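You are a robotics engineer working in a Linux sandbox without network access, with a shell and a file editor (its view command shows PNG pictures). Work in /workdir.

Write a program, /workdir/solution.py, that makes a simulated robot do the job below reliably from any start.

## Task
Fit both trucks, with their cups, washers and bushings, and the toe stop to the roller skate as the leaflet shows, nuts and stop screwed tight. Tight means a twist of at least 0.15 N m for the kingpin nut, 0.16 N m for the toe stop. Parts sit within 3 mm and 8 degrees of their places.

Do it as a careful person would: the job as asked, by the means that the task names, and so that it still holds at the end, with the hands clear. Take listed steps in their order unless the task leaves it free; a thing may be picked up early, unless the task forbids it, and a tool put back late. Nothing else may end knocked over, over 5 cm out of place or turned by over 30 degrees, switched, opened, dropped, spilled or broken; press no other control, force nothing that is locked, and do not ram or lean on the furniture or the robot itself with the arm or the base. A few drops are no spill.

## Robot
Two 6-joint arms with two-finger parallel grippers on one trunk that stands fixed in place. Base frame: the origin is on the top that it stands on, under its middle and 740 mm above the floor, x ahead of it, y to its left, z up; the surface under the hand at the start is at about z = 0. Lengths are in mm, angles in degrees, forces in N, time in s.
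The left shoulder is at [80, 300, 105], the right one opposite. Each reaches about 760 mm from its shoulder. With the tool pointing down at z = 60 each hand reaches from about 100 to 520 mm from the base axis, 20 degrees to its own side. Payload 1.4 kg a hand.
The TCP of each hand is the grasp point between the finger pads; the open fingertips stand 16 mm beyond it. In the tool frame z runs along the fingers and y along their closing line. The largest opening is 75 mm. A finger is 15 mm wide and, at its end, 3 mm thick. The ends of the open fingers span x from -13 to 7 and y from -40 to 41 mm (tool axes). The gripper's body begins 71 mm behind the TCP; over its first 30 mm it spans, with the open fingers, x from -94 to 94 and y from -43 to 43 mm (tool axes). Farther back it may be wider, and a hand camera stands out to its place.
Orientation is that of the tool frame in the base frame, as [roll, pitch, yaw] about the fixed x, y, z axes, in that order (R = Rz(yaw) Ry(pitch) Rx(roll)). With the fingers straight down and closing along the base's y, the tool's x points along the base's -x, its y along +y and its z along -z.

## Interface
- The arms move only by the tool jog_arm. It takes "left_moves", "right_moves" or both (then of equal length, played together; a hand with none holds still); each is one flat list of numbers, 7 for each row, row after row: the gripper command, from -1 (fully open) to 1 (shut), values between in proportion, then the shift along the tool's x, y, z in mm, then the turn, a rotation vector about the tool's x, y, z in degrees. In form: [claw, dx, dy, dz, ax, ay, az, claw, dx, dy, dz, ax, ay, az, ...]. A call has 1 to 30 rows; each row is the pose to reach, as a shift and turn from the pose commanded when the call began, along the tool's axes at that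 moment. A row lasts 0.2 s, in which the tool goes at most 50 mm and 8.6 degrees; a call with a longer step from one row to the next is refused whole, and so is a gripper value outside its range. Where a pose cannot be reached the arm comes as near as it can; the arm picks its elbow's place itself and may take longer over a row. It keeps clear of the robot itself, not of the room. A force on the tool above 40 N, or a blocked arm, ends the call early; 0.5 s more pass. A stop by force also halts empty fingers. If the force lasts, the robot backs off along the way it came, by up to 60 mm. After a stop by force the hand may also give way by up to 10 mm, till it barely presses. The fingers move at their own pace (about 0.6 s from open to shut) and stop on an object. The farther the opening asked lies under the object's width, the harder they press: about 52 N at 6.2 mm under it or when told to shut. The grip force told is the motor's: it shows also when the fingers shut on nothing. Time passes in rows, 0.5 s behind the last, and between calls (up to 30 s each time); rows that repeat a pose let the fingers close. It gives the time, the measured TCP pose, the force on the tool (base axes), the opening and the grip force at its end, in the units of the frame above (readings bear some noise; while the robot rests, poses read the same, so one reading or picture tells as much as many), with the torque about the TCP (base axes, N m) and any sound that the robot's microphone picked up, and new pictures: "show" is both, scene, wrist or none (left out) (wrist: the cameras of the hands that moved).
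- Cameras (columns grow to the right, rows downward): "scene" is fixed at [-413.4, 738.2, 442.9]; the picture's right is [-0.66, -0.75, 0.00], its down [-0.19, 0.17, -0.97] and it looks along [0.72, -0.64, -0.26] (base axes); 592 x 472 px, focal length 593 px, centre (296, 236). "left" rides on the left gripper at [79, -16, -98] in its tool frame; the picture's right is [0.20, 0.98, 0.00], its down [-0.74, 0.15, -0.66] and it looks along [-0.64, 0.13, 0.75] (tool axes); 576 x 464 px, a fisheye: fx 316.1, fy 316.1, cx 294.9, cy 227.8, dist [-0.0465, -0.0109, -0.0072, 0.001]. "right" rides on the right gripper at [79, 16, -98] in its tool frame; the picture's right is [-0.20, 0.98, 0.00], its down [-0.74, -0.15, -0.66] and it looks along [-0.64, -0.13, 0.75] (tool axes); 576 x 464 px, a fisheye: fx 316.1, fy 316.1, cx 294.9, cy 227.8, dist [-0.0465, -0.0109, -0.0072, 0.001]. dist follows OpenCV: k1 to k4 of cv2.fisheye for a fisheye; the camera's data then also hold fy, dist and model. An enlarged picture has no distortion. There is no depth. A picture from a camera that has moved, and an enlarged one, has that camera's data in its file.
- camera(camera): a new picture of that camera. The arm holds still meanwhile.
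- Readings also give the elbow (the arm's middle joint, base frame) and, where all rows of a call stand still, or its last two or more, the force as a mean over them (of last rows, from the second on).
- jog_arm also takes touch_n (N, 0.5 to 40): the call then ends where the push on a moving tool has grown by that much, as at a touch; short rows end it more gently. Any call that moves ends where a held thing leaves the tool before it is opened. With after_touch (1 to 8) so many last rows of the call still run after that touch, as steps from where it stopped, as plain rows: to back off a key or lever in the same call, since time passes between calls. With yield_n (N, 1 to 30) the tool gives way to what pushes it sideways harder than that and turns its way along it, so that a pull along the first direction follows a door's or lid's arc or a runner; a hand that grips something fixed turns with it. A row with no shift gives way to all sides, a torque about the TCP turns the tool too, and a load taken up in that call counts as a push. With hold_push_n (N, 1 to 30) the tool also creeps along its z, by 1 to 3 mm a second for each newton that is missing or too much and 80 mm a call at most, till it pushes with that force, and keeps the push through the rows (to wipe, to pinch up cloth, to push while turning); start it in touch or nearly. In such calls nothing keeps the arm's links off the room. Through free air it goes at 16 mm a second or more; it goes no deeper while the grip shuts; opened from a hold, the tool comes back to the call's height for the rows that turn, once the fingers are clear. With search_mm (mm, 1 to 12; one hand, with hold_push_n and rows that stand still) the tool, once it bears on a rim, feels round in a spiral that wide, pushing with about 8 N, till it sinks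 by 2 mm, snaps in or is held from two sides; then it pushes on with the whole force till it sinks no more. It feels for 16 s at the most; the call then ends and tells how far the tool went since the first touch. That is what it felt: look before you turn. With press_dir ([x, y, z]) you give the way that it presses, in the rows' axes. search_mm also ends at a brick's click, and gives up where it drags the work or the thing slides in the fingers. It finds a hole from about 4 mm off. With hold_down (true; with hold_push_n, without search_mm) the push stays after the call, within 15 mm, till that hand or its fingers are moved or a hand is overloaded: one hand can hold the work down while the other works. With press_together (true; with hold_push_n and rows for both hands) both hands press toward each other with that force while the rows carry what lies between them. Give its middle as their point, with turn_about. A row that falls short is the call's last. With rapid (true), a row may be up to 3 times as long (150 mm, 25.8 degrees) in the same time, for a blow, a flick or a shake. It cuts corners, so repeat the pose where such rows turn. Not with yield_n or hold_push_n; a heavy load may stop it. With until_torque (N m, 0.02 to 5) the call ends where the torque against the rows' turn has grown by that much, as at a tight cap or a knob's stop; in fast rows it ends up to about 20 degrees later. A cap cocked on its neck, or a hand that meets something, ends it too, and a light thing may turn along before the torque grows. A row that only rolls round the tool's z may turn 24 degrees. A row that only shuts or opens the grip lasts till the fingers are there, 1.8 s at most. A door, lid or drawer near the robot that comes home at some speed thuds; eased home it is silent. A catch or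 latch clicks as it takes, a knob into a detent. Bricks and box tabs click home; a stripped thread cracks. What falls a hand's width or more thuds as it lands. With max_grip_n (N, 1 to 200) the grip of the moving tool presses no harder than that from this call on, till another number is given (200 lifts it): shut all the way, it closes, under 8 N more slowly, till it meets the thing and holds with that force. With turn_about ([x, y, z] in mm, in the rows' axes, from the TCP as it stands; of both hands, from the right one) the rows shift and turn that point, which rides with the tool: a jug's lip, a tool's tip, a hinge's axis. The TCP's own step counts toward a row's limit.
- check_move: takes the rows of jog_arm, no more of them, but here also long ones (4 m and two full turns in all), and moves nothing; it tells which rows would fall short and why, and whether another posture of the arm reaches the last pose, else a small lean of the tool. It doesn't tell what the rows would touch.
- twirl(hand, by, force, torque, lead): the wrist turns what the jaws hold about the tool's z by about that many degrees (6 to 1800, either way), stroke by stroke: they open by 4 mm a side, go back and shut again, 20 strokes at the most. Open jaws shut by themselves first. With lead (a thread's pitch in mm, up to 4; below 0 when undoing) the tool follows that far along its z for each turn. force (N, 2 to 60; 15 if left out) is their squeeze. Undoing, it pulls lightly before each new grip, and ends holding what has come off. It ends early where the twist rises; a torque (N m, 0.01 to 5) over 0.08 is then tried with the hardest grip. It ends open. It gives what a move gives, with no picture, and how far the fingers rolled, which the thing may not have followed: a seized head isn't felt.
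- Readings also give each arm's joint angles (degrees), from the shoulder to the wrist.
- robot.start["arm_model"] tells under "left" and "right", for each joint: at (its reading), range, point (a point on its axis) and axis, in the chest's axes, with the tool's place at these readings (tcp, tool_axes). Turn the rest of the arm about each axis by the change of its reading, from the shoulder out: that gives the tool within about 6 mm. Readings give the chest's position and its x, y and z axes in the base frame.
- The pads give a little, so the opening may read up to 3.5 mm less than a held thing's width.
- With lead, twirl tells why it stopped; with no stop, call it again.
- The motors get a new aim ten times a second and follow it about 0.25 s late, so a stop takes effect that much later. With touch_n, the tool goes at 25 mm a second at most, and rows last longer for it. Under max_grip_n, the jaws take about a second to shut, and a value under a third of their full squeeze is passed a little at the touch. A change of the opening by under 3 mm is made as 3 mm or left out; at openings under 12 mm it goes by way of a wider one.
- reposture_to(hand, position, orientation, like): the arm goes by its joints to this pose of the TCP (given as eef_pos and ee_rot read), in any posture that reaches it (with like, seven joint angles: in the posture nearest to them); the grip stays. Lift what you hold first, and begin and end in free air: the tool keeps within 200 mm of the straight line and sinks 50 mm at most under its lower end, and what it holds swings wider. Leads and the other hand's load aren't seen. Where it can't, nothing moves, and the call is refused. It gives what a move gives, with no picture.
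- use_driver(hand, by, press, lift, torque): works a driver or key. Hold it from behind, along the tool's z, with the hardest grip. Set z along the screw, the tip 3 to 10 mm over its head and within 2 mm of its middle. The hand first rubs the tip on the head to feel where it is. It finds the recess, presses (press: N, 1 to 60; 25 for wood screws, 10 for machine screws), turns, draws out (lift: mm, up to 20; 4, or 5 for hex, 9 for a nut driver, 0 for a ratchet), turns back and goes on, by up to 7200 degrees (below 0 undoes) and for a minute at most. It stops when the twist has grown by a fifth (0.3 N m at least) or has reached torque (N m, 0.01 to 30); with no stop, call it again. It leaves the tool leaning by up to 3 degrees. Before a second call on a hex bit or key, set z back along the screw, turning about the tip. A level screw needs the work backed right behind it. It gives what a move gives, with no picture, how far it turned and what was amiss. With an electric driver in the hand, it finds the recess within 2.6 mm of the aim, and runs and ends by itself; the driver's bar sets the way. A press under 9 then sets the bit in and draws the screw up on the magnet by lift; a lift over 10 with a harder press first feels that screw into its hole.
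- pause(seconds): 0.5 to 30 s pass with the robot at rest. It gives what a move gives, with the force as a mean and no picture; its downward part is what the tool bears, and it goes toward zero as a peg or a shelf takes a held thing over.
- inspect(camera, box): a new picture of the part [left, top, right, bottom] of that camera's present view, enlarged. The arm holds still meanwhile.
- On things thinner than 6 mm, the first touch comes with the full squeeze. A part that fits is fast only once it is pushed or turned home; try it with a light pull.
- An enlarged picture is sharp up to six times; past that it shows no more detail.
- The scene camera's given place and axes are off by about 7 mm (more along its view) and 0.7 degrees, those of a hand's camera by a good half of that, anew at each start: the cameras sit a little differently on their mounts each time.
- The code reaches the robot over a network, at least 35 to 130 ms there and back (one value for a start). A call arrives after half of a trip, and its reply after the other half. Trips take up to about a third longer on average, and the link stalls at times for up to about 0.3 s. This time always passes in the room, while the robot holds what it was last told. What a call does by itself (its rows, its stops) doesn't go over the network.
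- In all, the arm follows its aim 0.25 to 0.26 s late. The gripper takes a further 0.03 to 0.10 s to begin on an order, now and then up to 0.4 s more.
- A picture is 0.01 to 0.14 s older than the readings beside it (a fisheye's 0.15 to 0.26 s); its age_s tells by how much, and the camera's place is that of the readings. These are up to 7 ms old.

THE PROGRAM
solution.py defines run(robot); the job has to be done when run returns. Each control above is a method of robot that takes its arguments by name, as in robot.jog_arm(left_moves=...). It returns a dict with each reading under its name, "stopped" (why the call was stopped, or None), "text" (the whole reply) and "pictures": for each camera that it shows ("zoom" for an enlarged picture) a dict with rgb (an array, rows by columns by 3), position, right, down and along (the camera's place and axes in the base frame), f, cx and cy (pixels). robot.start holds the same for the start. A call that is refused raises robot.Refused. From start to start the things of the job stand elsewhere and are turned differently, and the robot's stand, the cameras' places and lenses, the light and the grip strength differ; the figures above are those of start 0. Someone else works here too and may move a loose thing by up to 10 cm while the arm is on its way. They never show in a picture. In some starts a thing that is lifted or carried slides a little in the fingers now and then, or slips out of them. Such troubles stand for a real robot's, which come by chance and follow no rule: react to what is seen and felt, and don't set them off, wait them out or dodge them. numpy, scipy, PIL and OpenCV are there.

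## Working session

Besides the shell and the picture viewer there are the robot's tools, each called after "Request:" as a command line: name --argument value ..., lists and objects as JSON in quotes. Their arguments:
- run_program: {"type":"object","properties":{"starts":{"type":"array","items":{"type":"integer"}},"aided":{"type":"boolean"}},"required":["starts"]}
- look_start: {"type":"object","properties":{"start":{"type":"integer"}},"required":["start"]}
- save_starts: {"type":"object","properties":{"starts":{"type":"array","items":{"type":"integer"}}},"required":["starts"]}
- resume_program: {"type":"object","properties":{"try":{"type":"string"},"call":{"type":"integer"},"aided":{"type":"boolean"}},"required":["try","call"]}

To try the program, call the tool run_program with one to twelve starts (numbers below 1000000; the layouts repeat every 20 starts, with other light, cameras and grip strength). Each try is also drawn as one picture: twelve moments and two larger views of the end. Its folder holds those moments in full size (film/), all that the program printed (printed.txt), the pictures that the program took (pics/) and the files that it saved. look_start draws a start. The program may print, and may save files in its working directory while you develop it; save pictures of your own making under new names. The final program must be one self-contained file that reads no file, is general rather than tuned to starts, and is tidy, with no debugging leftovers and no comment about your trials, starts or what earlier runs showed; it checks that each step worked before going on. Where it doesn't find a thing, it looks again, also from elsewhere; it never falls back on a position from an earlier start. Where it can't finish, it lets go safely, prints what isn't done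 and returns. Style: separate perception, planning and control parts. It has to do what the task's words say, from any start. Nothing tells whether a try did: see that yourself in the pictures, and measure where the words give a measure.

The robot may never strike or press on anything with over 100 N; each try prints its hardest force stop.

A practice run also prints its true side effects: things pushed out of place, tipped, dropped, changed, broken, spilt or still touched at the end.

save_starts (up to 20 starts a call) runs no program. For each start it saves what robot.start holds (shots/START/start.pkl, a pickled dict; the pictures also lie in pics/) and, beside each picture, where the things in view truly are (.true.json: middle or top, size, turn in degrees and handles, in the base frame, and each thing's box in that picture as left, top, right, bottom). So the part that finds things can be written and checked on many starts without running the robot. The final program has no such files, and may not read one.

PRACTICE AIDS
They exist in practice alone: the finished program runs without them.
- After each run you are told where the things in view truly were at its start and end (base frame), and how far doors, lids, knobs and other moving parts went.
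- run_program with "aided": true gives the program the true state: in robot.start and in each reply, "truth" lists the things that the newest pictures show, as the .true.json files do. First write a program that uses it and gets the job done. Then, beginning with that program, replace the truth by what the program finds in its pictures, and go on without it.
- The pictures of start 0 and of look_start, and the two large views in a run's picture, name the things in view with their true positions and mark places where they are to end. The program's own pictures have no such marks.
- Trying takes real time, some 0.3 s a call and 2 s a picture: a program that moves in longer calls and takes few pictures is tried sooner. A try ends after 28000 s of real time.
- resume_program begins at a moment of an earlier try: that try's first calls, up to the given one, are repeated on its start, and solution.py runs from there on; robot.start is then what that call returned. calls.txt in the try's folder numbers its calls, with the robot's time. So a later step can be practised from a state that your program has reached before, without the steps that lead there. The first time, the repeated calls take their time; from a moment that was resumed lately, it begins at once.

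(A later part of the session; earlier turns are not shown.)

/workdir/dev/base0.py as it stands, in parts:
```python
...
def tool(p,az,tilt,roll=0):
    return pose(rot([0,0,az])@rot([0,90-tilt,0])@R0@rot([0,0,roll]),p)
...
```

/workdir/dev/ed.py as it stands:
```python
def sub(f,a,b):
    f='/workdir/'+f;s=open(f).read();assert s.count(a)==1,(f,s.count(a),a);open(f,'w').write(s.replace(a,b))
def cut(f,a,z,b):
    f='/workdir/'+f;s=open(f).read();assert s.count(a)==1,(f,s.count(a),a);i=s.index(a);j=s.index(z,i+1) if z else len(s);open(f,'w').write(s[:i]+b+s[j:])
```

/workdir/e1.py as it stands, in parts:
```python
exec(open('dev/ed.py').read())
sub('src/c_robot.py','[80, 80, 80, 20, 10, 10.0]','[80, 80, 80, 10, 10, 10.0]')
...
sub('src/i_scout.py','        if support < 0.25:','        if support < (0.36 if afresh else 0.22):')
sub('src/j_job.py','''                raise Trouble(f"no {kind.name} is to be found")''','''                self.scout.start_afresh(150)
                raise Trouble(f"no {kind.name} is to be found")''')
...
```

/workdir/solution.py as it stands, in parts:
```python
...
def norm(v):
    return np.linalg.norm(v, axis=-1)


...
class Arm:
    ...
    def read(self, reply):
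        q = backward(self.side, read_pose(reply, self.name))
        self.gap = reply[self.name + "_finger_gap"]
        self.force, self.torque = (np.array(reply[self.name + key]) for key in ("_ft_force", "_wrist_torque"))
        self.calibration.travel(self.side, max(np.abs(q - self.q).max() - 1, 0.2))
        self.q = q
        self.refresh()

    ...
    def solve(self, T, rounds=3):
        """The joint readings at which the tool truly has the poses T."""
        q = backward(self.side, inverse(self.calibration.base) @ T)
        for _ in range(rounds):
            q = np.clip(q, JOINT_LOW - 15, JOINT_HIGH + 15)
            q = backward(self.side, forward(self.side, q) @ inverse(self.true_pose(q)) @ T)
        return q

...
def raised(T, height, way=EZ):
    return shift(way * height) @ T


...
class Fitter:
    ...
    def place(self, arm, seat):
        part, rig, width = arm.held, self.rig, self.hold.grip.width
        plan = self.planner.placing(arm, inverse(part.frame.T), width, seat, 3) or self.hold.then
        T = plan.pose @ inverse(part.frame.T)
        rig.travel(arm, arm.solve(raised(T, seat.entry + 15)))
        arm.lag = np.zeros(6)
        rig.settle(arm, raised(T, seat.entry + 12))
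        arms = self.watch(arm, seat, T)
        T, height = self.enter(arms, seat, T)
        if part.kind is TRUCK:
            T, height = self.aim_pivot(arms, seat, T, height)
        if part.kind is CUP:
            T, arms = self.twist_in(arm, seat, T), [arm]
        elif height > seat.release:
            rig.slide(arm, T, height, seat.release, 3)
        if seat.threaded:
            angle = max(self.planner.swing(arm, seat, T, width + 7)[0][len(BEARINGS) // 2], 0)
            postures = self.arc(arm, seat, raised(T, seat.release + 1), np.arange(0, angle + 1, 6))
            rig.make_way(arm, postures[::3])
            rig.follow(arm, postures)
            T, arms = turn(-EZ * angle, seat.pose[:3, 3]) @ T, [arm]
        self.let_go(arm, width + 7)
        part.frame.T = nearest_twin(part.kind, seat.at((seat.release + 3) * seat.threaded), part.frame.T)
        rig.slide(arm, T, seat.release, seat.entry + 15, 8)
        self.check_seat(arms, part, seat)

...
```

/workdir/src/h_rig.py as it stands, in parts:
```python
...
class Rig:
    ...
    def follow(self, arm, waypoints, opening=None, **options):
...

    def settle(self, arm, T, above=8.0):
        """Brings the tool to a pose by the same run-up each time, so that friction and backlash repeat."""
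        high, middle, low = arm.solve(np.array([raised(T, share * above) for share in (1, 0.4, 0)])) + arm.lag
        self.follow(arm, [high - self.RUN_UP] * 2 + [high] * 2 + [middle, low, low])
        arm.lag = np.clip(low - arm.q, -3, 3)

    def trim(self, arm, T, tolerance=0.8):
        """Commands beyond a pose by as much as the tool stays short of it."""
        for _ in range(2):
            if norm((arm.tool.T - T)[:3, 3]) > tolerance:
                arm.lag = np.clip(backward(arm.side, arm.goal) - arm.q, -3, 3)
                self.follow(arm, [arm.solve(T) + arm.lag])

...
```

```bash
cd /workdir && cat src/b_shapes.py src/e_world.py src/f_space.py
```

```text
# ======================================================================================
# The shapes of the job. The world frame is the board's: the table top under its middle.
# ======================================================================================

ORIGIN = np.eye(4)
MAT_HALF, MAT_TOP, STAND_TOP = np.array([130.0, 330.0]), 12.0, 21.5
SKATE = shift((0, 5, 202.8))
LEAFLET = pose(rot([0, 32, 0]), (157, 0, 0))
PINS = [SKATE @ shift((0, y, 0)) for y in (34, -34)]
SOCKETS = [SKATE @ shift((0, y, 0)) for y in (70, -70)]
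BOSS = SKATE @ shift((0, -106, 0))
PIN_TOP, SOCKET_TOP, BOSS_TOP = 49.7, 7.0, 24.0
WASHER_PEGS = [shift((-95, y, 0)) for y in (300, 245, -245, -300)]
TRUCK_PEGS = [shift((45, y, 0)) for y in (222, -232)]
STOP_HOLDER = shift((-95, -174, 0))


def floor_level(p):
    xy = np.asarray(p)[..., :2]
    on_peg = norm(xy[..., None, :] - np.array(WASHER_PEGS)[:, :2, 3]).min(-1) < 16
    on_stand = (np.abs(xy - (0, 16)) < (59, 93)).all(-1)
    return np.where(on_peg | on_stand, STAND_TOP, MAT_TOP * (np.abs(xy) < MAT_HALF).all(-1))


def mirrored(half):
    return half + [(-x, y) for x, y in half[::-1]]


BENCH_SHAPE = [
    Block("wood", box((-500, -900, -30), (400, 900, 0)), weight=0),
    Block("mat", box((*-MAT_HALF, 0), (*MAT_HALF, MAT_TOP))),
    Block("black", prism(rounded(mirrored([(59, -77), (59, 108.5)]), [4] * 4), MAT_TOP, STAND_TOP), crease=99),
    Block("any", box((0, 76, 0), (30, 500, 302)), at=LEAFLET, weight=0),
    Lathe("wood", ring(14, 5, MAT_TOP, 29.5, 0.4, 0.4), (6,), STOP_HOLDER),
    *[Lathe("wood", [(0, 12), (7.5, 12), (7.5, 22), (3.5, 22), (3.5, 28), (1.5, 31), (0, 31)], at=T, weight=0)
      for T in WASHER_PEGS],
    *[Lathe("wood", [(0, 12), (11, 12), (11, 30), (4, 30), (4, 38), (2, 41), (0, 41)], at=T, weight=0)
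      for T in TRUCK_PEGS],
    *[Block("wood", box((38, y - 7, 12), (52, y + 7, 15)), weight=0) for y in (258, -268)],
]
SOLE_OUTLINE = mirrored([(15, -106), (36, -88), (44, -50), (34, 85), (18, 105)])
SKATE_SHAPE = [
    Block("black", prism(rounded(mirrored([(12.1, -120), (25.8, -70.5), (20.7, 87.8)]), [7, 0, 7, 7, 0, 7]), -8, 0),
          crease=99, at=SKATE, weight=0.5),
    Block("black", prism(rounded(mirrored([(25.8, -70.5), (20.7, 87.8)]), [0, 7, 7, 0]), -6.1, -1),
          crease=99, at=SKATE, weight=0.5),
    Block("sole", prism(SOLE_OUTLINE, -26, -6.15), at=SKATE, weight=0),
    Block("teal", prism(SOLE_OUTLINE, -50, -26) + box((-32, 5, -165), (32, 90, -160)), at=SKATE, weight=0),
    Lathe("steel", ring(10.5, 4.2, -0.5, BOSS_TOP, 0.5, 1), (2, 6), BOSS),
    *[Lathe("steel", ring(11.25, 7.9, -0.5, SOCKET_TOP, 0.5, 1), (2, 6), T) for T in SOCKETS],
    *[Lathe("steel", [(0, 0), (8.5, 0), (8.5, 4.05), (3.78, 4.05), (3.78, PIN_TOP - 1), (2.8, PIN_TOP),
                      (0, PIN_TOP)], (2, 3), T) for T in PINS],
]
SURROUNDINGS = [
    Block("teal", prism(SOLE_OUTLINE, -85, -20) + box((-38, -25, -185), (38, 100, -160)), at=SKATE),
    Block("any", box((360, -900, 0), (500, 900, 900))),
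    Block("any", box((-500, -900, 0), (500, -570, 900))),
    Block("any", box((-500, 570, 0), (500, 900, 70))),
]

FLOORS = [slab(ORIGIN, (-700, -900, -50), (500, 900, 0)), slab(ORIGIN, (*-MAT_HALF, -50), (*MAT_HALF, MAT_TOP))]
CLUTTER = slab(ORIGIN, (-700, -900, 0), (500, 900, 70))
FIXTURES = [
    slab(ORIGIN, (-59, -77, 0), (59, 109, 22)),
    slab(ORIGIN, (380, -900, 0), (500, 900, 900)),
    slab(ORIGIN, (-500, -700, 0), (500, -578, 900)),
    slab(ORIGIN, (-500, 560, 0), (500, 900, 70)),
    slab(LEAFLET, (-3, 73, 0), (100, 503, 305)),
    slab(SKATE, (-26, -120, -10), (26, 88, 0)),
    slab(SKATE, (-45, -106, -85), (45, 106, -6)),
    slab(SKATE, (-38, -20, -190), (38, 100, -80)),
    drum(BOSS, 10.5, -5, BOSS_TOP),
    drum(STOP_HOLDER, 14, 0, 30),
    *[drum(T, 11.3, -5, SOCKET_TOP) for T in SOCKETS],
    *[drum(T, 4, -5, PIN_TOP) for T in PINS],
    *[drum(T, 7.5, 0, 31) for T in WASHER_PEGS],
    *[drum(T, radius, 0, top) for T in TRUCK_PEGS for radius, top in ((12, 30), (4.5, 42))],
]


class Kind:
    """A kind of loose part. Its z points up when it is fitted, and its origin is its middle.

    The fingers close on `radius`, and stay above `grip_floor` so that they don't meet the skate.
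    """

    def __init__(self, name, shape, radius, half, grip_floor, two_sided=False):
        self.name, self.shape, self.two_sided = name, shape, two_sided
        self.radius, self.half, self.grip_floor = radius, half, grip_floor
        self.bulk = [drum(ORIGIN, radius, -half, half)]
        self.guards = []
        self.beads = np.array([[0, 0, 0, np.hypot(radius, half)]])

    def drop(self, axis):
        """How far the part reaches below its middle when its axis points this way."""
        return self.half * abs(axis[2]) + self.radius * norm(axis[:2])


CUP = Kind("cup", [Lathe("steel", [(0, -7.9), (6.95, -7.9), (7.5, -7.35), (7.5, -4.9), (7.5, 7.35), (6.95, 7.9),
                                   (5.65, 7.9), (4.45, 6.65), (4.45, -5), (0, -5)], (2, 3, 4, 7))], 7.5, 7.9, 1.0)
WASHER = Kind("washer", [Lathe("steel", ring(12, 4.6, -1.2, 1.2, 0.4, 0.3), (3,))], 12, 1.2, -6, True)
BUSHING = Kind("bushing", [Lathe("yellow", ring(10.5, 4.5, -6, 6, 0.7, 0.7), (6, 7))], 10.5, 6, -3.5, True)
NUT = Kind("nut", [Lathe("yellow", ring(10.8, 4.25, -5.5, 5.5, 0.4, 0.5), (6, 7))], 11, 5.5, -3, True)
STOP = Kind("toe stop", [
    Lathe("pink", [(0, -5.1), (11.8, -5.1), (19, -1), (19, 15.3), (17.9, 17.9), (15.3, 19), (0, 19)], (2,)),
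    Lathe("steel", [(0, -19), (2.9, -19), (3.9, -18), (3.9, -5.1), (0, -5.1)])], 19, 19, 3)

AXLE = pose(rot([-90, 0, 0]), (24, 0, 9.2))
WHEELS = [AXLE @ shift(EZ * along) for along in (-55, 55)]
PIVOT = np.array([36, 0, -17.8])
PIVOT_BLOCK = (24, -5.5, -1.5), (39.2, 5.5, 9.7)
TRUCK = Kind("truck", [
    Lathe("steel", ring(13, 5.9, -2.6, 2.6, 0.3, 0.3), (3, 6)),
    Lathe("steel", [(0, -38.7), (4.65, -38.7), (7.9, -10), (7.9, 10), (4.65, 38.7), (0, 38.7)], at=AXLE),
    Lathe("steel", rod(4, 0, 17), at=shift(PIVOT)),
    Block("steel", box((9, -7.5, -2.4), (26, 7.5, 2.4)), weight=0.5),
    Block("steel", box(*PIVOT_BLOCK), weight=0.5),
    *[Lathe("pink", [(0, -9), (14.9, -9), (14.9, -15), (23.85, -15), (27, -11.85), (27, 11.85), (23.85, 15),
                     (14.9, 15), (14.9, 9), (0, 9)], (2, 7), T) for T in WHEELS]], 7.9, 2.6, 3.6)
TRUCK.guards = TRUCK.bulk = [*[drum(T, 27, -15, 15) for T in WHEELS], drum(AXLE, 7.5, -40, 40),
                             drum(ORIGIN, 13, -2.6, 2.6), drum(shift(PIVOT), 4, 0, 20), slab(ORIGIN, *PIVOT_BLOCK)]
TRUCK.beads = np.array([(24, -55, 9, 30), (24, 55, 9, 30), (0, 0, 0, 14), (30, 0, -3, 20)], float)
KIT = {CUP: 2, WASHER: 4, BUSHING: 4, TRUCK: 2, NUT: 2, STOP: 1}


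class Part:
    """A part that has been seen. `seat` is set once it is on the skate."""

    def __init__(self, kind, T):
        self.kind, self.frame, self.seat = kind, Frame(T), None
        self.facets = []

    @property
    def centre(self):
        return self.frame.world[:3, 3]

    @property
    def axis(self):
        return self.frame.world[:3, 2]

    def covers(self, place):
        spheres = self.kind.beads
        return (norm(place_beads(self.frame.world, spheres) - place) < spheres[:, 3] + 3).any()

    def attach(self, parent):
        T = self.frame.world
        self.frame.parent, self.frame.T = parent, inverse(parent.world) @ T if parent else T

    def doubt(self, tilt, spin, sideways, height):
        """Lets fits move the part by about so much, reckoned about and along the vertical."""
        R = block_diag(*[self.frame.world[:3, :3]] * 2)
        self.frame.expect(self.frame.T, R.T @ np.diag(np.square([tilt, tilt, spin, sideways, sideways, height])) @ R)


class World:
    """All that is known of the arms and the parts."""

    def __init__(self, start):
        self.calibration = Calibration()
        self.arms = [Arm(name, start, self.calibration) for name in SIDES]
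        self.bench, self.skate, self.parts = Frame(ORIGIN), Frame(ORIGIN), []

    def other(self, arm):
        return self.arms[arm is self.arms[0]]

    def loose(self, *kinds):
        return [part for part in self.parts if part.kind in kinds and not part.seat and not part.frame.parent]

    def missing(self, *kinds):
        return max(KIT[kind] - sum(part.kind is kind for part in self.parts) for kind in kinds)

    def sort_rings(self):
        """Tells nuts from bushings by their facets, and by how many of each there are."""
        rings = sorted(self.loose(NUT, BUSHING), key=lambda part: -max(part.facets))
        nuts, bushings = (self.missing(kind) + len(self.loose(kind)) for kind in (NUT, BUSHING))
        for i, part in enumerate(rings):
            part.kind = NUT if max(part.facets) > 0.055 or i < min(nuts, len(rings) - bushings) else BUSHING

    def scene(self, without=None):
        return [(BENCH_SHAPE, self.bench), (SKATE_SHAPE, self.skate), *self.arms[0].scene(), *self.arms[1].scene(),
                *[(part.kind.shape, part.frame) for part in self.parts if part is not without]]

    def find_mount(self, arm, pictures, nominal):
        """Finds where the camera sits on the hand, from the fingers' outlines."""
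        arm.camera.prior, arm.camera.cov = nominal, np.diag(np.square([0.25, 0.25, 0.25, 3.5, 3.5, 3.5]))
        scale = pictures[0].focal[0] / arm.lens.focal[0]
        return Fit(pictures, arm.scene(), [arm.camera], list(arm.fingers.values()), 25 * scale,
                   (int(12 * scale), 8, 4), 24, 3)

    def ground_colours(self, picture, points, scene):
        """The colours at a grid of points, and which of the points the picture shows."""
        C = picture.camera.world
        sight = points - C[:3, 3]
        seen = picture.shows(sight @ C[:3, :3]) & (norm(sight) < 520)
        seen[seen] = cast_rays(solids_of(scene), C[:3, 3], unit(sight[seen]))[0] > norm(sight[seen]) - 1
        return picture.colours(picture.sample(picture.project(points))), seen

    def view_quality(self, arm, cameras, points):
        """How well the arm's camera would see each point from each of these poses, from 0 to 1."""
        hand = render(arm.lens, arm.camera, solids_of(arm.scene()), arm.lens.grid(8))[1]
        clear = cv2.erode(np.uint8(hand < 0), np.ones((5, 5)))
        solids, rows = solids_of([(BENCH_SHAPE[3:4] + SKATE_SHAPE[2:4], self.bench)]), []
        for C in cameras:
            sight = points - C[:3, 3]
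            u, v = np.clip(arm.lens.pixels(sight @ C[:3, :3]) / 8, 0, np.array(clear.shape[::-1]) - 1).astype(int).T
            seen = arm.lens.shows(sight @ C[:3, :3], 20) & (clear[v, u] > 0)
            seen[seen] = cast_rays(solids, C[:3, 3], unit(sight[seen]))[0] > norm(sight[seen])
            rows.append(seen * ramp(norm(sight), 600, 280) * ramp(unit(sight)[:, 2], -0.2, -0.75))
        return np.array(rows)

    def find_board(self, pictures):
        """Places the robot roughly, from where the mat meets the table; gives the length of edge that shows."""
        self.calibration.origin, cell, band = ORIGIN, 5, 30
        grid = np.stack(np.meshgrid(np.arange(-100, 800, cell), np.arange(-800, 800, cell), MAT_TOP), -1)[:, :, 0]
        evidence = np.zeros(grid.shape[:2])
        for arm, picture in pictures.items():
            arm.refresh()
            colours, seen = self.ground_colours(picture, grid, arm.scene())
            wood = likeness("wood", *colours)
            evidence += seen * (0.5 * (1 - wood + likeness("mat", *colours)) - wood)

        def total(grown):
            size = 2 * ((MAT_HALF + grown) // cell).astype(int) + 1
            return cv2.boxFilter(evidence, -1, size.tolist(), normalize=False, borderType=cv2.BORDER_CONSTANT)

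        contrast = 2 * total(0) - total(-band) - total(band)
        best = np.unravel_index((contrast + 0.3 * total(0)).argmax(), contrast.shape)
        self.calibration.origin = shift(grid[best] * (-1, -1, 0))
        for arm in self.arms:
            arm.refresh()
        return contrast[best] * cell ** 2 / (2 * band)

    def find_cast(self, arm, picture):
        """Corrects the camera's colour cast from the mat."""
        grid = np.stack(np.meshgrid(*[np.arange(20 - half, half - 15, 8) for half in MAT_HALF], MAT_TOP), -1)[:, :, 0]
        (rg, gb, _), seen = self.ground_colours(picture, grid, self.scene())
        if seen.sum() > 150:
            arm.cast += np.median([rg[seen], gb[seen]], axis=1) - MAT_COLOUR

    def find_hand(self, arm, picture):
        """Corrects the calibration from the board and the skate, if the picture confirms them."""
        doubt = np.sqrt(np.diag(arm.tool.cov))
        reach = int(np.clip(2.5 * picture.focal[0] * (norm(doubt[:3]) * DEG + norm(doubt[3:]) / 250), 10, 50))
        fit = Fit([picture], self.scene(), [arm.tool], [self.bench, self.skate], 0, (reach, 8, 4), 32, 4)
        confirmed = fit.outlines[0].hits.sum() > 25 and fit.outlines[0].hits.mean() > 0.35
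        if confirmed:
            arm.learn(fit)
        for each in self.arms:
            each.refresh()
        return confirmed

    def find_part(self, part, pictures, sweep_mm):
        """Fits a loose part that is about where it is believed to be; gives the share of its edges seen."""
        scale = pictures[0].scale(part.centre)
        fit = Fit(pictures, self.scene(), [part.frame], None, sweep_mm * scale, (int(2.5 * scale + 4), 8, 4), 24, 5)
        return fit.support(part.frame)

    def find_skate(self, arm, picture, scale):
        """Fits a hand to the skate, if need be from far off; tells whether the picture confirms it."""
        known = self.calibration.cov
        for sweep, reaches in ((6, (2,)), (25, (4, 2))):
            fit = Fit([picture], self.scene(), [arm.tool], [self.skate], sweep * scale,
                      (*[int(reach * scale) for reach in reaches], 8, 4), 24, 7)
            if fit.support(self.skate) > 0.36:
                return True
            self.calibration.doubt(arm.side)
            arm.refresh()
        self.calibration.cov = known
        arm.refresh()
        return False

    def find_at_skate(self, part, pictures, sweep_mm, guesses):
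        """Fits the hands to the skate, then a part from the best of some guesses.

        Gives the share of its edges that each arm's picture confirms.
        """
        placed = [arm for arm, picture in pictures.items() if self.find_skate(arm, picture, picture.scale(part.centre))]
        arms = [arm for arm in pictures if arm in placed or (placed and arm.held is part)]
        scene, views, matches = self.scene(), [pictures[arm] for arm in arms], []
        if not views:
            return {}
        for guess in guesses:
            part.frame.expect(guess, part.frame.cov)
            for view in views:
                scale = view.scale(part.centre)
                Fit([view], scene, [part.frame], None, sweep_mm * scale, (int(2 * scale),), 24, 7)
            support = Fit(views, scene, [part.frame], None, 0, (12, 4), 24, 7).support(part.frame)
            matches.append((support, guess, part.frame.T))
            if support > 0.5:
                break
        _, part.frame.prior, part.frame.T = max(matches, key=lambda match: match[0])
        fit = Fit(views, scene, [part.frame] + [arm.tool for arm in arms], [self.skate, part.frame], 0, (8, 4), 24, 6)
        for arm in arms:
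            arm.learn(fit)
        return {arm: fit.support(part.frame, view) for view, arm in enumerate(arms)}


# ======================================================================================
# Planning
# ======================================================================================

class Obstacles:
    """Boxes (pose, three half sizes) and upright drums (pose, radius and half height)."""

    def __init__(self, items):
        self.poses = np.array([T for T, _ in items])
        self.round = np.array([len(half) == 2 for _, half in items])
        self.half = np.array([(half[0], half[-2], half[-1]) for _, half in items], float)

    def _distances(self, points, which):
        T = self.poses[which]
        R = T[:, :3, :3]
        local = (points @ np.hstack(R)).reshape(points.shape[:-1] + (len(T), 3))
        local = np.abs(local - np.einsum("ki,kij->kj", T[:, :3, 3], R))
        drum = self.round[which]
        local[..., drum, 0] = local[..., drum, 1] = norm(local[..., drum, :2])
        beyond = local - self.half[which]
        inside = np.minimum(beyond.max(-1), 0)
        beyond[..., drum, 1] = 0
        return norm(np.maximum(beyond, 0)) + inside

    def clearance(self, T, spheres, enough=40.0):
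        """The gap between the obstacles and spheres that ride on each of the poses T (n, 4, 4)."""
        result = np.full(len(T), enough)
        for group in np.array_split(spheres, -(-len(spheres) // 24)):
            middle = group.mean(0, keepdims=True)
            bound = (norm(group[:, :3] - middle[:, :3]) + group[:, 3]).max()
            near = self._distances(place_beads(T, middle)[:, 0], slice(None)) - bound < result[:, None]
            for k in np.flatnonzero(near.any(0)):
                rows = near[:, k]
                gaps = self._distances(place_beads(T[rows], group), [k])[..., 0] - group[:, 3]
                result[rows] = np.minimum(result[rows], gaps.min(1))
        return result


class Space:
    """Where one arm, with its opening and its load, may go while the other stands still."""

    def __init__(self, arm, obstacles, other=(), gap=None):
        self.arm, self.other, self.base = arm, other, arm.calibration.base
        things = obstacles + [(self.base @ T, half) for T, half in MAST]
        self.things, self.obstacles = Obstacles(things), Obstacles(things + FLOORS)
        self.hand = arm.hand(gap)

    def hand_clearance(self, T, enough=40.0):
        return self.obstacles.clearance(T, self.hand, enough)

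    def arm_clearance(self, q):
        """The gap of the links to the room, and of the whole arm to itself and the other arm."""
        q = np.atleast_2d(q)
        links = [self.base @ T for T in link_poses(self.arm.side, q)[:5]] + [self.arm.true_pose(q)]
        groups = LINK_BEADS + [coarse(self.hand)]
        centres = [place_beads(T, group) for T, group in zip(links, groups)]

        def apart(i, others, radii):
            squares = ((centres[i] ** 2).sum(-1)[..., None] + (others ** 2).sum(-1)[..., None, :]
                       - 2 * centres[i] @ np.swapaxes(others, -1, -2))
            return (np.sqrt(np.abs(squares)) - groups[i][:, 3:] - radii).min((1, 2))

        gaps = [self.obstacles.clearance(links[i], groups[i]) for i in (1, 2, 3, 4)]
        gaps += [apart(i, centres[k], groups[k][:, 3]) + 8 for i, k in ((5, 0), (5, 1), (3, 0), (4, 0))]
        if len(self.other):
            gaps += [apart(i, self.other[:, :3], self.other[:, 3]) - 12 for i in (1, 2, 3, 4, 5)]
        return np.min(gaps, 0)

    def clearance(self, q):
        q = np.atleast_2d(q)
        return np.minimum(self.hand_clearance(self.arm.true_pose(q)), self.arm_clearance(q))

    def route(self, start, goal, rng, margin=18.0):
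        """Joint waypoints from start to goal, found by growing paths from both ends, or None."""
        ends = np.array([start, goal])
        spots, gaps = forward(self.arm.side, ends)[:, :3, 3], self.clearance(ends)

        def free(a, b):
            q = np.linspace(a, b, int(np.abs((b - a) * [1, 1, 1, 0.6, 0.5, 0.3]).max() / 1.5) + 2)
            away = norm(forward(self.arm.side, q)[:, None, :3, 3] - spots)
            return (self.clearance(q) > np.minimum((gaps - 1.5 + 0.15 * away).min(1), margin)).all()

        if free(start, goal):
            return [goal]
        scale = rng.uniform(0.2, 1, (600, 1)) * [35, 35, 40, 35, 30, 40]
        vias = start + (goal - start) * rng.uniform(0, 1, (600, 1)) + rng.standard_normal((600, 6)) * scale
        vias = vias[(slack(vias) > 3) & (vias[:, 2] > 30)]
        vias = vias[self.clearance(vias) > margin + 8]
        trees = [[start]], [[goal]]
        for via in vias[np.argsort(norm(vias - start) + norm(vias - goal))]:
            paths = []
            for tree in trees:
                near = sorted(tree[1:], key=lambda path: norm(path[-1] - via) + 15 * len(path))[:2]
                paths.append(next((path + [via] for path in tree[:1] + near if free(path[-1], via)), None))
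                tree += filter(None, paths[-1:])
            if all(paths):
                return paths[0][1:] + paths[1][-2::-1]
        return None
```

```bash
cd /workdir && cat x6.py && cat src/c_robot.py && cat mk.sh v.sh
```

```text
def run(robot):
    import glob
    Rec.me.n,f=_U(open('/workdir/runs/015_start22/cp_0155.pkl','rb')).load()
    rig=f.rig;arm=f.world.arms[1];q0=np.array([0,2.5,84,52,89,-6.]);rig.follow(arm,[q0]);rng=np.random.default_rng(0)
    d=backward(-1,raised(forward(-1,q0),8))-q0;s=np.where(d>0.1,1,-1);p=s*np.maximum(np.abs(d),2.0);p3=s*np.maximum(np.abs(1.5*d),3)
    V=dict(A=[d-Rig.RUN_UP]*2+[d,d,.4*d,0*d,0*d],B=[p,p,p,0*p,0*p],C=[p,p,p,.5*p,0*p,0*p],D=[p*k for k in (1,1,1,.8,.6,.4,.2,0,0)],E=[p*k for k in (1,1,-.6,-.6,.5,.5,-.4,-.4,.3,.3,-.2,-.2,.1,0)],F=[p3*k for k in (1,1,1,.66,.33,0,0)])
    for k,v in V.items():
        D=[]
        for i in range(8):
            q=q0+rng.uniform(-.5,.5,6);rig.follow(arm,q+np.array(v));D.append(np.r_[q-arm.q,(forward(-1,arm.q)-forward(-1,q))[:3,3]])
        note(k,_v(np.mean(D,0),2),_v(np.std(D,0),2))


# ======================================================================================
# The robot: kinematics, outer shape, and the error of its readings
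# ======================================================================================

SIDES = {"left": 1, "right": -1}
JOINT_LOW = np.array([-148, -88, 2, -88, 2, -118.0])
JOINT_HIGH = np.array([173, 118, 154, 88, 178, 118.0])
STIFFNESS = np.array([80, 80, 80, 10, 10, 10.0])
UPPER_ARM, FOREARM, WRIST_LINK = 264.0, (245.0, 0.0, 60.0), 74.0
FLANGE = pose(rot([0, 90, 0]), [166.25, 0, -44])


def shoulder(side):
    return np.array([60, 300 * side, 105.1])


def link_poses(side, q):
    """Poses of the five links and the tool, for joint angles of shape (..., 6)."""
    q = np.asarray(q, float)
    joints = ((shoulder(side), -side * EZ, 0), ((20, 0, 0), EY, 0), ((0, 0, UPPER_ARM), EY, 90),
              (FOREARM, EY, 0), ((WRIST_LINK, 0, 0), side * EZ, 90), ((0, 0, 0), -side * EX, 0))
    T, links = np.eye(4), []
    for i, (origin, axis, zero) in enumerate(joints):
        T = T @ pose(rot((q[..., i, None] - zero) * axis), origin)
        links.append(T)
    return links[:5] + [T @ FLANGE]


def forward(side, q):
    return link_poses(side, q)[-1]


def backward(side, T):
    """Joint angles for tool poses of shape (..., 4, 4); beyond the limits where there are none."""
    flange = T @ inverse(FLANGE)
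    wrist = flange[..., :3, 3] - shoulder(side)
    swing = np.arctan2(wrist[..., 1], wrist[..., 0])
    R = rot(-swing[..., None] / DEG * EZ) @ flange[..., :3, :3]
    pitch = np.arctan2(-R[..., 2, 0], R[..., 0, 0])
    out = norm(wrist[..., :2]) - 20 - WRIST_LINK * np.cos(pitch)
    up = wrist[..., 2] + WRIST_LINK * np.sin(pitch)
    span = np.hypot(out, up)
    cosine = (UPPER_ARM ** 2 + span ** 2 - np.dot(FOREARM, FOREARM)) / (2 * UPPER_ARM * span)
    lean = np.arctan2(out, up) - np.arccos(np.clip(cosine, -1, 1))
    droop = np.arctan2(FOREARM[2], FOREARM[0]) - np.arctan2(
        up - UPPER_ARM * np.cos(lean), out - UPPER_ARM * np.sin(lean))
    q = np.stack([-side * swing, lean, droop - lean + np.pi / 2, pitch - droop,
                  np.pi / 2 + side * np.arcsin(np.clip(R[..., 1, 0], -1, 1)),
                  side * np.arctan2(R[..., 1, 2], R[..., 1, 1])], -1) / DEG
    return np.where((np.abs(cosine) < 0.995)[..., None], q, JOINT_LOW - 90)


def slack(q):
    """How far the joints are from their nearest limit."""
    return np.minimum(q - JOINT_LOW, JOINT_HIGH - q).min(-1)


def overshoot(side, q, force):
    """How far beyond a posture the soft joints must be commanded for the pads to push with a force."""
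    pads = (forward(side, q + 1e-3 * np.eye(7)[:, 1:]) @ (*PAD, 1))[:, :3]
    return (pads[1:] - pads[0]) @ force / DEG ** 2 / STIFFNESS


def aim(bearing, lean, roll=0.0):
    """Tool axes with the fingers leaning `lean` from straight down toward `bearing`."""
    bearing, lean, roll = (np.asarray(a, float)[..., None] for a in (bearing, lean, roll))
    return rot(bearing * EZ) @ rot((180 - lean) * EY) @ rot(roll * EZ)


LINK_BEADS = [
    np.r_[beads((0, 0, -80), (0, 0, -50), 40), beads((20, -15, 0), (20, 15, 0), 46)],
    np.r_[beads((0, 0, 50), (0, 0, 220), 40), beads((0, -15, 264), (0, 15, 264), 46)],
    np.r_[beads((60, 0, 60), (215, 0, 60), 30), beads((245, -12, 60), (245, 12, 60), 36)],
    beads((55, 0, 55), (74, 0, 60), 40),
    beads((0, 0, 20), (30, 0, 0), 32),
]
LINK_SHAPES = [[Block("finger", box((group[:, :3] - group[:, 3:]).min(0), (group[:, :3] + group[:, 3:]).max(0)))]
               for group in LINK_BEADS]
MAST = [drum(shift((10, 0, 0)), 50, 0, 90), drum(pose(rot([0, -21, 0]), (27, 0, 70)), 22, 0, 520),
        slab(ORIGIN, (-190, -70, 560), (-50, 70, 720))]

WIDE_OPEN = 75.0
PAD = np.array([0, 0, 10.5])
TIP_CORNERS = np.array([(6, 0, 16), (-6.6, 0, 16)])
# Each section of a finger is its z, the x of its back and of its front, and its thickness.
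FINGER_SECTIONS = [(14.6, -7.5, 6.1, 3), (11, -10.5, 6, 3.8), (7, -14, 6, 4.6), (2, -18.5, 6, 5.6),
                   (-4, -24, 6, 6.8), (-11, -31, 6.5, 9), (-20, -39, 7, 13), (-33, -53, 8, 19), (-52, -90, 10, 28)]
FINGER_KNUCKLE = [(5.8, 1.05, -9.4), (5.8, 7.35, -9.4), (-28.5, 1.05, -9.4), (-28.5, 5.2, -9.4)]
FINGER_SHAPES = {sign: [
    Block("finger", np.multiply(corners, (1, sign, 1)), crease=179, weight=weight) for corners, weight in (
        (FINGER_KNUCKLE + [(x, y, 15.3) for x in (6, -6.6) for y in (-0.2, 3)], 1),
        (FINGER_KNUCKLE + [(5.4, 3.45, -57), (5.4, 27.4, -57), (-70.7, 3.45, -57), (-70.7, 17, -57)], 1),
        (box((-90, 2, -75), (9, 32, -50)), 0))] for sign in (-1, 1)}
PALM_SHAPE = [Block("finger", box((-94, -50, -100), (11, 50, -66)), weight=0),
              Lathe("finger", rod(34, -210, -100), at=shift((-44, 0, 0)), weight=0)]
CAMERA_SHAPE = [Block("finger", box((-16, -16, -26), (16, 16, -0.5)), weight=0)]


@functools.lru_cache(64)
def hand_beads(side, gap):
    """Spheres that cover the gripper and its camera, in the tool's axes."""
    lens = np.array([83, -17 * side, -103])
    rows = [beads((-44, 0, -105), (-44, 0, -150), 36), beads(lens, lens + (3, 0, -3), 21),
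            beads(lens, (-15, 0, -118), 9)]
    rows += [beads((x, -34, -82), (x, 34, -82), 18) for x in (-80, -56, -32, -8)]
    for sign in (-1, 1):
        for z, back, front, thick in FINGER_SECTIONS:
            r = thick / 2
            rows.append(beads((back + r, sign * (gap / 2 + r), z), (front - r, sign * (gap / 2 + r), z), r))
    return np.concatenate(rows)


def coarse(spheres):
    return spheres[(spheres[:, 3] > 4) | (np.arange(len(spheres)) % 5 == 0)]


def weight_moments(side, q):
    """The moment of the arm's own weight about each joint, roughly, in N m."""
    links = link_poses(side, q)
    weights = ((1, (0, 0, 150), 14), (2, (130, 0, 50), 10), (3, (60, 0, 50), 5), (5, (-40, 0, -110), 8))
    places = {k: links[k][..., :2, :] @ (*p, 1) for k, p, _ in weights}
    moments = []
    for joint, axis in enumerate((2, 1, 1, 1, 2, 0)):
        hinge = links[min(joint, 4)]
        lever = sum(newtons * (places[k] - hinge[..., :2, 3]) for k, _, newtons in weights if k >= joint)
        moments.append(lever[..., 0] * hinge[..., 1, axis] - lever[..., 1] * hinge[..., 0, axis])
    return np.stack(moments, -1) / 1000


class Calibration:
    """A Kalman filter for where the hands truly are, given what the motors read.

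    The state has rows of six: the pose of the robot in the world, then for each arm the errors
    of its stand and of its tool, and joint errors that are constant, grow with the angle, grow
    with the weight borne, follow the backlash, or hold only near the present posture.
    """

    ROBOT_SIGMA = [(0.1, 0.1, 2, 20, 20, 0.5)]
    ARM_SIGMA = [(0.2, 0.2, 0.1, 1.5, 1.5, 1.5), (0.4, 0.4, 0.4, 1, 1, 1), (1, 1, 1, 2, 2, 3),
                 (0.3, 0.3, 0.3, 0.5, 0.5, 0.5), (0.01, 0.1, 0.1, 0.5, 0.5, 0.5),
                 (0.15, 0.03, 0.03, 0.1, 0.15, 0.15), (0.1, 0.08, 0.08, 0.2, 0.25, 0.3)]
    FLOOR = np.diag(np.square([0.06, 0.06, 0.06, 0.25, 0.25, 0.25]))
    NEARBY = 25.0

    def __init__(self):
        self.origin = ORIGIN
        self.sigma = np.ravel(self.ROBOT_SIGMA + 2 * self.ARM_SIGMA)
        self.state, self.cov = np.zeros(len(self.sigma)), np.diag(self.sigma ** 2)

    @property
    def base(self):
        return from_twist(self.state[:6]) @ self.origin

    def _entries(self, side):
        return np.r_[0:6, 6 * len(self.ARM_SIGMA) * (side < 0) + np.arange(6, 6 + 6 * len(self.ARM_SIGMA))]

    def tool_pose(self, side, q, backlash, change=0.0):
        state = self.state[self._entries(side)] + change
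        robot, stand, tool, zero, gain, sag, play, near = np.moveaxis(state.reshape(state.shape[:-1] + (-1, 6)), -2, 0)
        q = q + zero + gain * (q - (20, 25, 80, 45, 90, 0)) / 60 + sag * weight_moments(side, q) + play * backlash + near
        stand = shift(shoulder(side)) @ from_twist(stand) @ shift(-shoulder(side))
        return from_twist(robot) @ self.origin @ stand @ forward(side, q) @ from_twist(tool)

    def expect(self, side, q, backlash):
        """The tool's pose, its slopes along the state, and its covariance."""
        entries = self._entries(side)
        T = self.tool_pose(side, q, backlash, 1e-3 * np.eye(len(entries) + 1)[:, 1:])
        J = np.zeros((6, len(self.state)))
        J[:, entries] = to_twist(inverse(T[0]) @ T[1:]).T / 1e-3
        return T[0], J, J @ self.cov @ J.T + self.FLOOR

    def learn(self, side, q, backlash, seen, seen_cov):
        """Takes over a tool pose that a fit has found, starting from the expected one."""
        T, J, cov = self.expect(side, q, backlash)
        gain = self.cov @ J.T @ np.linalg.inv(cov)
        self.state = self.state + gain @ to_twist(inverse(T) @ seen)
        self.cov = self.cov - gain @ (cov - seen_cov) @ gain.T

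    def doubt(self, side):
        """Gives an arm back some of its first uncertainty."""
        entries = self._entries(side)[6:]
        self.cov = self.cov.copy()
        self.cov[entries, entries] += 0.5 * self.sigma[entries] ** 2

    def travel(self, side, degrees):
        """Forgets what held only near the former posture."""
        near, kept = self._entries(side)[-6:], np.exp(-degrees / self.NEARBY)
        self.state[near] *= kept
        self.cov[near] *= kept
        self.cov[:, near] *= kept
        self.cov[near, near] += (1 - kept ** 2) * self.sigma[near] ** 2


def read_pose(reply, name):
    R = Rotation.from_euler("xyz", reply[name + "_ee_rot"], degrees=True).as_matrix()
    return pose(R, reply[name + "_eef_pos"])


def camera_pose(data):
    R = Rotation.from_matrix(np.transpose([data["right"], data["down"], data["along"]])).as_matrix()
    return pose(R, data["position"])


class Arm:
    """What is known of one arm. `goal` is the commanded pose, in the terms of the readings."""

    def __init__(self, name, start, calibration):
        self.name, self.side, self.calibration = name, SIDES[name], calibration
        self.goal, self.opening = read_pose(start, name), WIDE_OPEN
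        self.backlash, self.lag = np.zeros(6), np.zeros(6)
        self.tool = Frame(ORIGIN)
        self.camera = Frame(inverse(self.goal) @ camera_pose(start["pictures"][name]), parent=self.tool)
        self.lens, self.cast = Lens(start["pictures"][name]), np.zeros(2)
        self.fingers = {sign: Frame(ORIGIN, parent=self.tool) for sign in (-1, 1)}
        self.q, self.held = backward(self.side, self.goal), None
        self.read(start)

    def read(self, reply):
        q = backward(self.side, read_pose(reply, self.name))
        self.gap = reply[self.name + "_finger_gap"]
        self.force, self.torque = (np.array(reply[self.name + key]) for key in ("_ft_force", "_wrist_torque"))
        self.calibration.travel(self.side, max(np.abs(q - self.q).max() - 1, 0.2))
        self.q = q
        self.refresh()

    def refresh(self):
        T, _, cov = self.calibration.expect(self.side, self.q, self.backlash)
        self.tool.expect(T, cov)
        for sign, finger in self.fingers.items():
            finger.T = shift(EY * sign * self.gap / 2)

    def learn(self, fit):
        self.calibration.learn(self.side, self.q, self.backlash, self.tool.T, fit.covariance(self.tool))

    def true_pose(self, q):
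        return self.calibration.tool_pose(self.side, q, self.backlash)

    def solve(self, T, rounds=3):
        """The joint readings at which the tool truly has the poses T."""
        q = backward(self.side, inverse(self.calibration.base) @ T)
        for _ in range(rounds):
            q = np.clip(q, JOINT_LOW - 15, JOINT_HIGH + 15)
            q = backward(self.side, forward(self.side, q) @ inverse(self.true_pose(q)) @ T)
        return q

    def scene(self):
        return [(PALM_SHAPE, self.tool), (CAMERA_SHAPE, self.camera),
                *[(FINGER_SHAPES[sign], finger) for sign, finger in self.fingers.items()]]

    def links(self):
        """The arm without its hand, roughly, as a scene."""
        return [(shape, Frame(self.calibration.base @ T)) for shape, T in zip(LINK_SHAPES, link_poses(self.side, self.q))]

    def hand(self, gap=None):
        """Spheres that cover the hand and what it holds."""
        spheres = hand_beads(self.side, self.gap if gap is None else gap)
        if self.held is None:
            return spheres
        load = self.held.kind.beads
        return np.r_[spheres, np.c_[place_beads(self.held.frame.T, load), load[:, 3]]]

    def body(self, q):
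        """Spheres that cover the whole arm in the world, at one posture or several."""
        links = [self.calibration.base @ T for T in link_poses(self.side, np.atleast_2d(q))[:5]]
        links.append(self.true_pose(np.atleast_2d(q)))
        return np.concatenate([np.c_[centres, group[:, 3]]
                               for T, group in zip(links, LINK_BEADS + [coarse(self.hand())])
                               for centres in place_beads(T, group)])
cat src/*.py dev/rec.py dev/hooks.py "$@" dev/trace.py > solution.py
# v.sh RUN_start FROM TO : compact notes
awk -v a=$2 -v b=$3 '{n=substr($1,2)+0; if(n>=a&&n<=b) print}' runs/$1/notes.txt | grep -v -E "${4:- hand | found | reject }" | sed -E 's/^\[([0-9]+) [^]]*\] +/\1 /; s/ d \([^)]*\)//; s/TRUE [a-z]+/T/; s/-0([,)])/0\1/g; s/([(, ])0\./\1./g' | cut -c1-150
```

```bash
cd /workdir && cat runs/016*/notes.txt | cut -c1-250; cat dev/hooks.py | head -80; cat dev/trace.py
```

```text
[164 226s 341] A (0.19,-0.36,0.26,-0.35,0.26,0.19,0.14,-0.68,-1.44) (0.12,0.21,0.29,0.25,0.16,0.14,0.60,0.57,0.37)
[172 240s 351] B (0.46,-0.28,0.21,-0.33,0.48,0.34,-0.08,-2.02,-1.19) (0.10,0.24,0.31,0.28,0.13,0.13,0.73,0.58,0.44)
[180 254s 364] C (0.26,-0.58,0.40,-0.41,0.28,0.26,0.74,-1.18,-2.21) (0.11,0.21,0.29,0.25,0.14,0.15,0.58,0.47,0.45)
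[188 274s 381] D (0.20,-0.42,0.33,-0.38,0.24,0.24,0.35,-0.88,-1.49) (0.15,0.14,0.25,0.23,0.21,0.19,0.36,0.68,0.46)
[196 302s 403] E (-0.02,0.17,-0.40,0.24,-0.11,-0.12,-0.46,-0.09,-0.96) (0.16,0.17,0.25,0.20,0.25,0.14,0.34,0.80,0.59)
[204 318s 417] F (0.19,-0.34,0.17,-0.26,0.39,0.18,0.21,-0.34,-1.72) (0.15,0.11,0.19,0.17,0.24,0.12,0.25,0.49,0.47)
[204 318s 417] END


def _ov(o):
    im=o.picture.rgb.clip(0,255).astype(np.uint8).copy();hits=getattr(o,'hits',np.ones(len(o.uv)))
    for u,a,h,w in zip(o.uv,o.along,hits,o.weight):
        if w>0: cv2.line(im,tuple(((u-a*1.2)*16).astype(int).tolist()),tuple(((u+a*1.2)*16).astype(int).tolist()),(0,255,255) if h>0.3 else (255,0,0),1,cv2.LINE_AA,4)
    return im
_fit0=Fit.__init__
def _fit1(s,*a,**k):
    _fit0(s,*a,**k);Fit.last=s
Fit.__init__=_fit1
def snap(name):
    for i,o in enumerate(Fit.last.outlines): cv2.imwrite('ov_%04d_%s%d.jpg'%(Rec.me.n,name,i),_ov(o)[::-1,::-1,::-1])
class _P(_pk.Pickler):
    def persistent_id(s,o):
        if isinstance(o,Kind): return 'K'+o.name
        if isinstance(o,type) and globals().get(o.__name__) is o and o.__module__==Kind.__module__: return 'C'+o.__name__
        if isinstance(o,Rec): return 'R'
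class _U(_pk.Unpickler):
    def persistent_load(s,i):
        if i=='R': return Rec.me
        return globals()[i[1:]] if i[0]=='C' else {k.name:k for k in (CUP,WASHER,BUSHING,NUT,STOP,TRUCK)}[i[1:]]
def checkpoint(o):
    with open('cp_%04d.pkl'%Rec.me.n,'wb') as f: _P(f).dump((Rec.me.n,o))
def restore(run,n):
    import glob
    Rec.me.n,o=_U(open(glob.glob('/workdir/runs/%03d_*/cp_%04d.pkl'%(run,n))[0],'rb')).load();return o
NAMES={'pivot cup':CUP,'cushion washer':WASHER,'yellow bushing':BUSHING,'kingpin nut':NUT,'toe stop':STOP,'skate truck':TRUCK}
BOARD=[np.zeros(3)]
def truth_near(part):
    c=apply(part.frame.world,(13.5,0,0) if part.kind is TRUCK else (0,0,0));C=[t for t in Rec.me.truth if NAMES.get(t['name']) is part.kind]
    if not C: return None
    t=min(C,key=lambda t:norm(t['centre']-BOARD[0]-c));return 'est',c,'tilt %.1f'%angle_between(part.axis,EZ),'truth',t['centre']-BOARD[0],t['tilt'],t['yaw']
BOARDS=np.array([(318,18),(318,-82),(368,18),(368,-32),(368,68),(368,18),(368,-32),(318,118),(318,18),(368,68),(368,-82),(318,18),(368,-32),(368,-32),(368,-82),(318,-32),(318,18),(318,18),(318,-82),(268,-32)])
def true_board():
    W=[t['centre'] for t in Rec.me.truth if t['name']=='cushion washer']
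    if not BOARD[0].any() and len(W)==4: BOARD[0]=np.r_[np.mean(W,0)[:2]+(95,0),0.]
    return BOARD[0]


def _wrap(cls,name,before=None,after=None):
    f=getattr(cls,name)
    def g(s,*a,**k):
        c=before(s,*a,**k) if before else None
        r=f(s,*a,**k)
        if after: after(r,c,s,*a,**k)
        return r
    setattr(cls,name,g)
def _v(x,n=1): return '('+','.join(('%.*f'%(n,v)) for v in np.ravel(x))+')'
def _p(part): return '%s%s t%.0f'%(part.kind.name[:3],_v(part.centre),angle_between(part.axis,EZ))
def _tr(part):
    c=apply(part.frame.world,(13.5,0,0) if part.kind is TRUCK else (0,0,0));C=[t for t in Rec.me.truth if t['name'] in NAMES]
    C=[t for t in C if NAMES[t['name']] is part.kind] if c[2]>100 else C
    if not C: return ''
    t=min(C,key=lambda t:norm(t['centre']-BOARD[0]-c));return 'TRUE %s%s t%d'%(NAMES[t['name']].name[:3],_v(t['centre']-BOARD[0]-c,0),t['tilt'])
def _board(r,c,s,*a):
    o=inverse(s.world.calibration.base)[:2,3];BOARD[0]=np.r_[BOARDS[norm(BOARDS-o).argmin()],0.];note('BOARD',_v(o),*[_v(a.camera.T[:3,3]) for a in s.world.arms])
def true_board(): pass
_wrap(World,'find_board',after=lambda r,c,s,*a:BOARD.__setitem__(0,np.r_[BOARDS[norm(BOARDS+s.calibration.origin[:2,3]).argmin()],0.]))
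_wrap(Scout,'find_board',after=_board)
_wrap(World,'find_hand',lambda s,a,p:a.tool.T,lambda r,c,s,a,p:(snap('hand'),note(' hand',a.name[0],r,_v(to_twist(inverse(c)@a.tool.T)))))
_wrap(Scout,'adopt',after=lambda r,c,s,v,pl,part,sup:(cv2.imwrite('ov_%04d_id.jpg'%Rec.me.n,_ov(Outline(v,s.world.scene(part)+[(part.kind.shape,part.frame)],[part.frame]))[::-1,::-1,::-1]),note(' found' if part in s.world.parts else ' reject','%.2f'%sup,_p(part),_v(part.facets,2),_tr(part))))
_wrap(Scout,'lose',lambda s,p:note('LOSE',_p(p)))
_wrap(World,'find_part',after=lambda r,c,s,p,*a:(snap('part'),note(' part %.2f'%r,_p(p),_tr(p))))
_wrap(World,'find_skate',lambda s,a,p,sc:(a.tool.T,s.calibration.cov),lambda r,c,s,a,p,sc:(r and c[1] is s.calibration.cov) or (snap('miss'+a.name[0]),note(' WIDE',a.name[0],r,'%.2f'%Fit.last.support(s.skate),_v((a.tool.T-c[0])[:3,3]))))
_wrap(World,'find_at_skate',lambda s,p,*a:p.frame.T,lambda r,c,s,p,pics,sw,g:(snap('sk'),note(' seen',_v(list(r.values()),2),_v([Fit.last.support(s.skate,v) for v in range(len(r))],1),_p(p),'d',_v((p.frame.T-c)[:3,3]),_tr(p))))
def _learn(s,side,q,b,seen,cov):
    with open('learn.pkl','ab') as f: _pk.dump((Rec.me.n,side,q,b,seen,cov,s.expect(side,q,b)[::2],s.origin),f)
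_wrap(Calibration,'learn',_learn)
def _tw(r,c,s,a,w,*x,**k):
    if any(f.name=='twist_in' for f in _tb.extract_stack()[-4:]): note(' twist',_v(a.held.centre),'lag',_v(w[-1]-a.q),'F',_v(a.force,0),'M %.2f'%a.torque[2])
_wrap(Rig,'follow',after=_tw)
_wrap(Fitter,'pick',lambda s,p,h:note('PICK',_p(p),h.arm.name,'cost %.1f lean %d w%d o%d'%(h.cost,h.grip.lean,h.grip.width,h.opening),'DETOUR '+_v(h.then.pose[:3,3],0) if h.then.grip else ''),lambda r,c,s,p,h:note(' held %.1f'%h.arm.gap,_v(to_twist(p.frame.T@h.grip.pose)),_v(p.facets,2)))
_wrap(Fitter,'let_go',lambda s,a,o:note(' letgo',_p(a.held),'F',_v(a.force,0),a.gap))
_wrap(Fitter,'stroke',after=lambda r,c,s,a,seat,T,an,f=None:note(' stroke','%.2f'%(f or 0),an,'%.0f'%-rotvec(a.tool.T[:3,:3]@T[:3,:3].T)[2],'F',_v(a.force,0),'M %.2f'%a.torque[2],a.gap))
_wrap(Fitter,'fit',lambda s,seat:(checkpoint(s),note('STEP',seat.name)))
_wrap(Fitter,'tighten',lambda s,p:(checkpoint(s),note('TIGHTEN')))
_NT=[0]
def _trouble(s,m):
    note('TROUBLE',m,*[f.name for f in _tb.extract_stack()[-8:-1] if f.name!='g'][-4:]);_NT[0]+=1
    assert _NT[0]<14 and not _os.path.exists('/workdir/STOP'),'enough'
Trouble.__init__=_trouble
_run=run
def run(robot):
    try: _run(Rec(robot));note('END')
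    except Exception: note('CRASH',_tb.format_exc()[-1200:])
```

```bash
cd /workdir && cat dev/ed.py && python3 - <<'E'
exec(open('dev/ed.py').read())
cut('h_rig','    def settle(','    def trim(','''    def settle(self, arm, T, tolerance=0.55):
        """Brings the tool to a pose by the same run-up each time, so that friction and backlash repeat."""
        high, middle, low = arm.solve(np.array([raised(T, height) for height in (8, 3.2, 0)]))
        for _ in range(4):
            self.follow(arm, np.array([high - self.RUN_UP] * 2 + [high] * 2 + [middle, low, low]) + arm.lag)
            arm.lag = np.clip(arm.lag + (low - arm.q) * (0.5 if arm.lag.any() else 1), -3, 3)
            if norm((arm.tool.T - T)[:2, 3]) < tolerance:
                break

''')
sub('j_job','rig.settle(arm, raised(T, seat.entry + 12))','rig.settle(arm, raised(T, seat.entry + 12), 10)')
E
sed -n 66,85p src/h_rig.py; sh mk.sh; python3 -c "import ast;ast.parse(open('solution.py').read())"; ls STOP
```

```text
def sub(f,a,b):
    f='/workdir/'+f;s=open(f).read();assert s.count(a)==1,(f,s.count(a),a);open(f,'w').write(s.replace(a,b))
def cut(f,a,z,b):
    f='/workdir/'+f;s=open(f).read();assert s.count(a)==1,(f,s.count(a),a);i=s.index(a);j=s.index(z,i+1) if z else len(s);open(f,'w').write(s[:i]+b+s[j:])
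        if stop:
            raise Trouble(f"the {arm.name} arm was stopped: {stop}")

    def travel(self, arm, q, opening=None):
        """Goes to a posture, round whatever is in the way."""
        space = self.planner.space(arm, max(arm.gap, opening or 0), other=self.world.other(arm).q, wary=True)
        route = space.route(arm.q, q, self.planner.rng) if slack(q) > 0 else None
        if route is None:
            raise Trouble(f"the {arm.name} arm has no way to go")
        self.follow(arm, route + [q], opening)

    def settle(self, arm, T, above=8.0):
        """Brings the tool to a pose by the same run-up each time, so that friction and backlash repeat."""
        high, middle, low = arm.solve(np.array([raised(T, share * above) for share in (1, 0.4, 0)])) + arm.lag
        self.follow(arm, [high - self.RUN_UP] * 2 + [high] * 2 + [middle, low, low])
        arm.lag = np.clip(low - arm.q, -3, 3)

    def trim(self, arm, T, tolerance=0.8):
        """Commands beyond a pose by as much as the tool stays short of it."""
        for _ in range(2):Traceback (most recent call last):
  File "<stdin>", line 2, in <module>
  File "<string>", line 4, in cut
FileNotFoundError: [Errno 2] No such file or directory: '/workdir/h_rig'
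ls: cannot access 'STOP': No such file or directory
```

```bash
cd /workdir && python3 - <<'E'
exec(open('dev/ed.py').read())
cut('src/h_rig.py','    def settle(','    def trim(','''    def settle(self, arm, T, tolerance=0.55):
        """Brings the tool to a pose by the same run-up each time, so that friction and backlash repeat."""
        high, middle, low = arm.solve(np.array([raised(T, height) for height in (8, 3.2, 0)]))
        for _ in range(4):
            self.follow(arm, np.array([high - self.RUN_UP] * 2 + [high] * 2 + [middle, low, low]) + arm.lag)
            arm.lag = np.clip(arm.lag + (low - arm.q) * (0.5 if arm.lag.any() else 1), -3, 3)
            if norm((arm.tool.T - T)[:2, 3]) < tolerance:
                break

''')
sub('src/j_job.py','rig.settle(arm, raised(T, seat.entry + 12))','rig.settle(arm, raised(T, seat.entry + 12), 10)')
E
sh mk.sh; python3 -c "import ast;ast.parse(open('solution.py').read())"; python3 -m pyflakes solution.py 2>&1 | head; df -h . | tail -1; du -sh runs
```

```text
python3.13: No module named pyflakes
/dev/vda        252G  3.5G   78G   5% /
2.0G	runs
```

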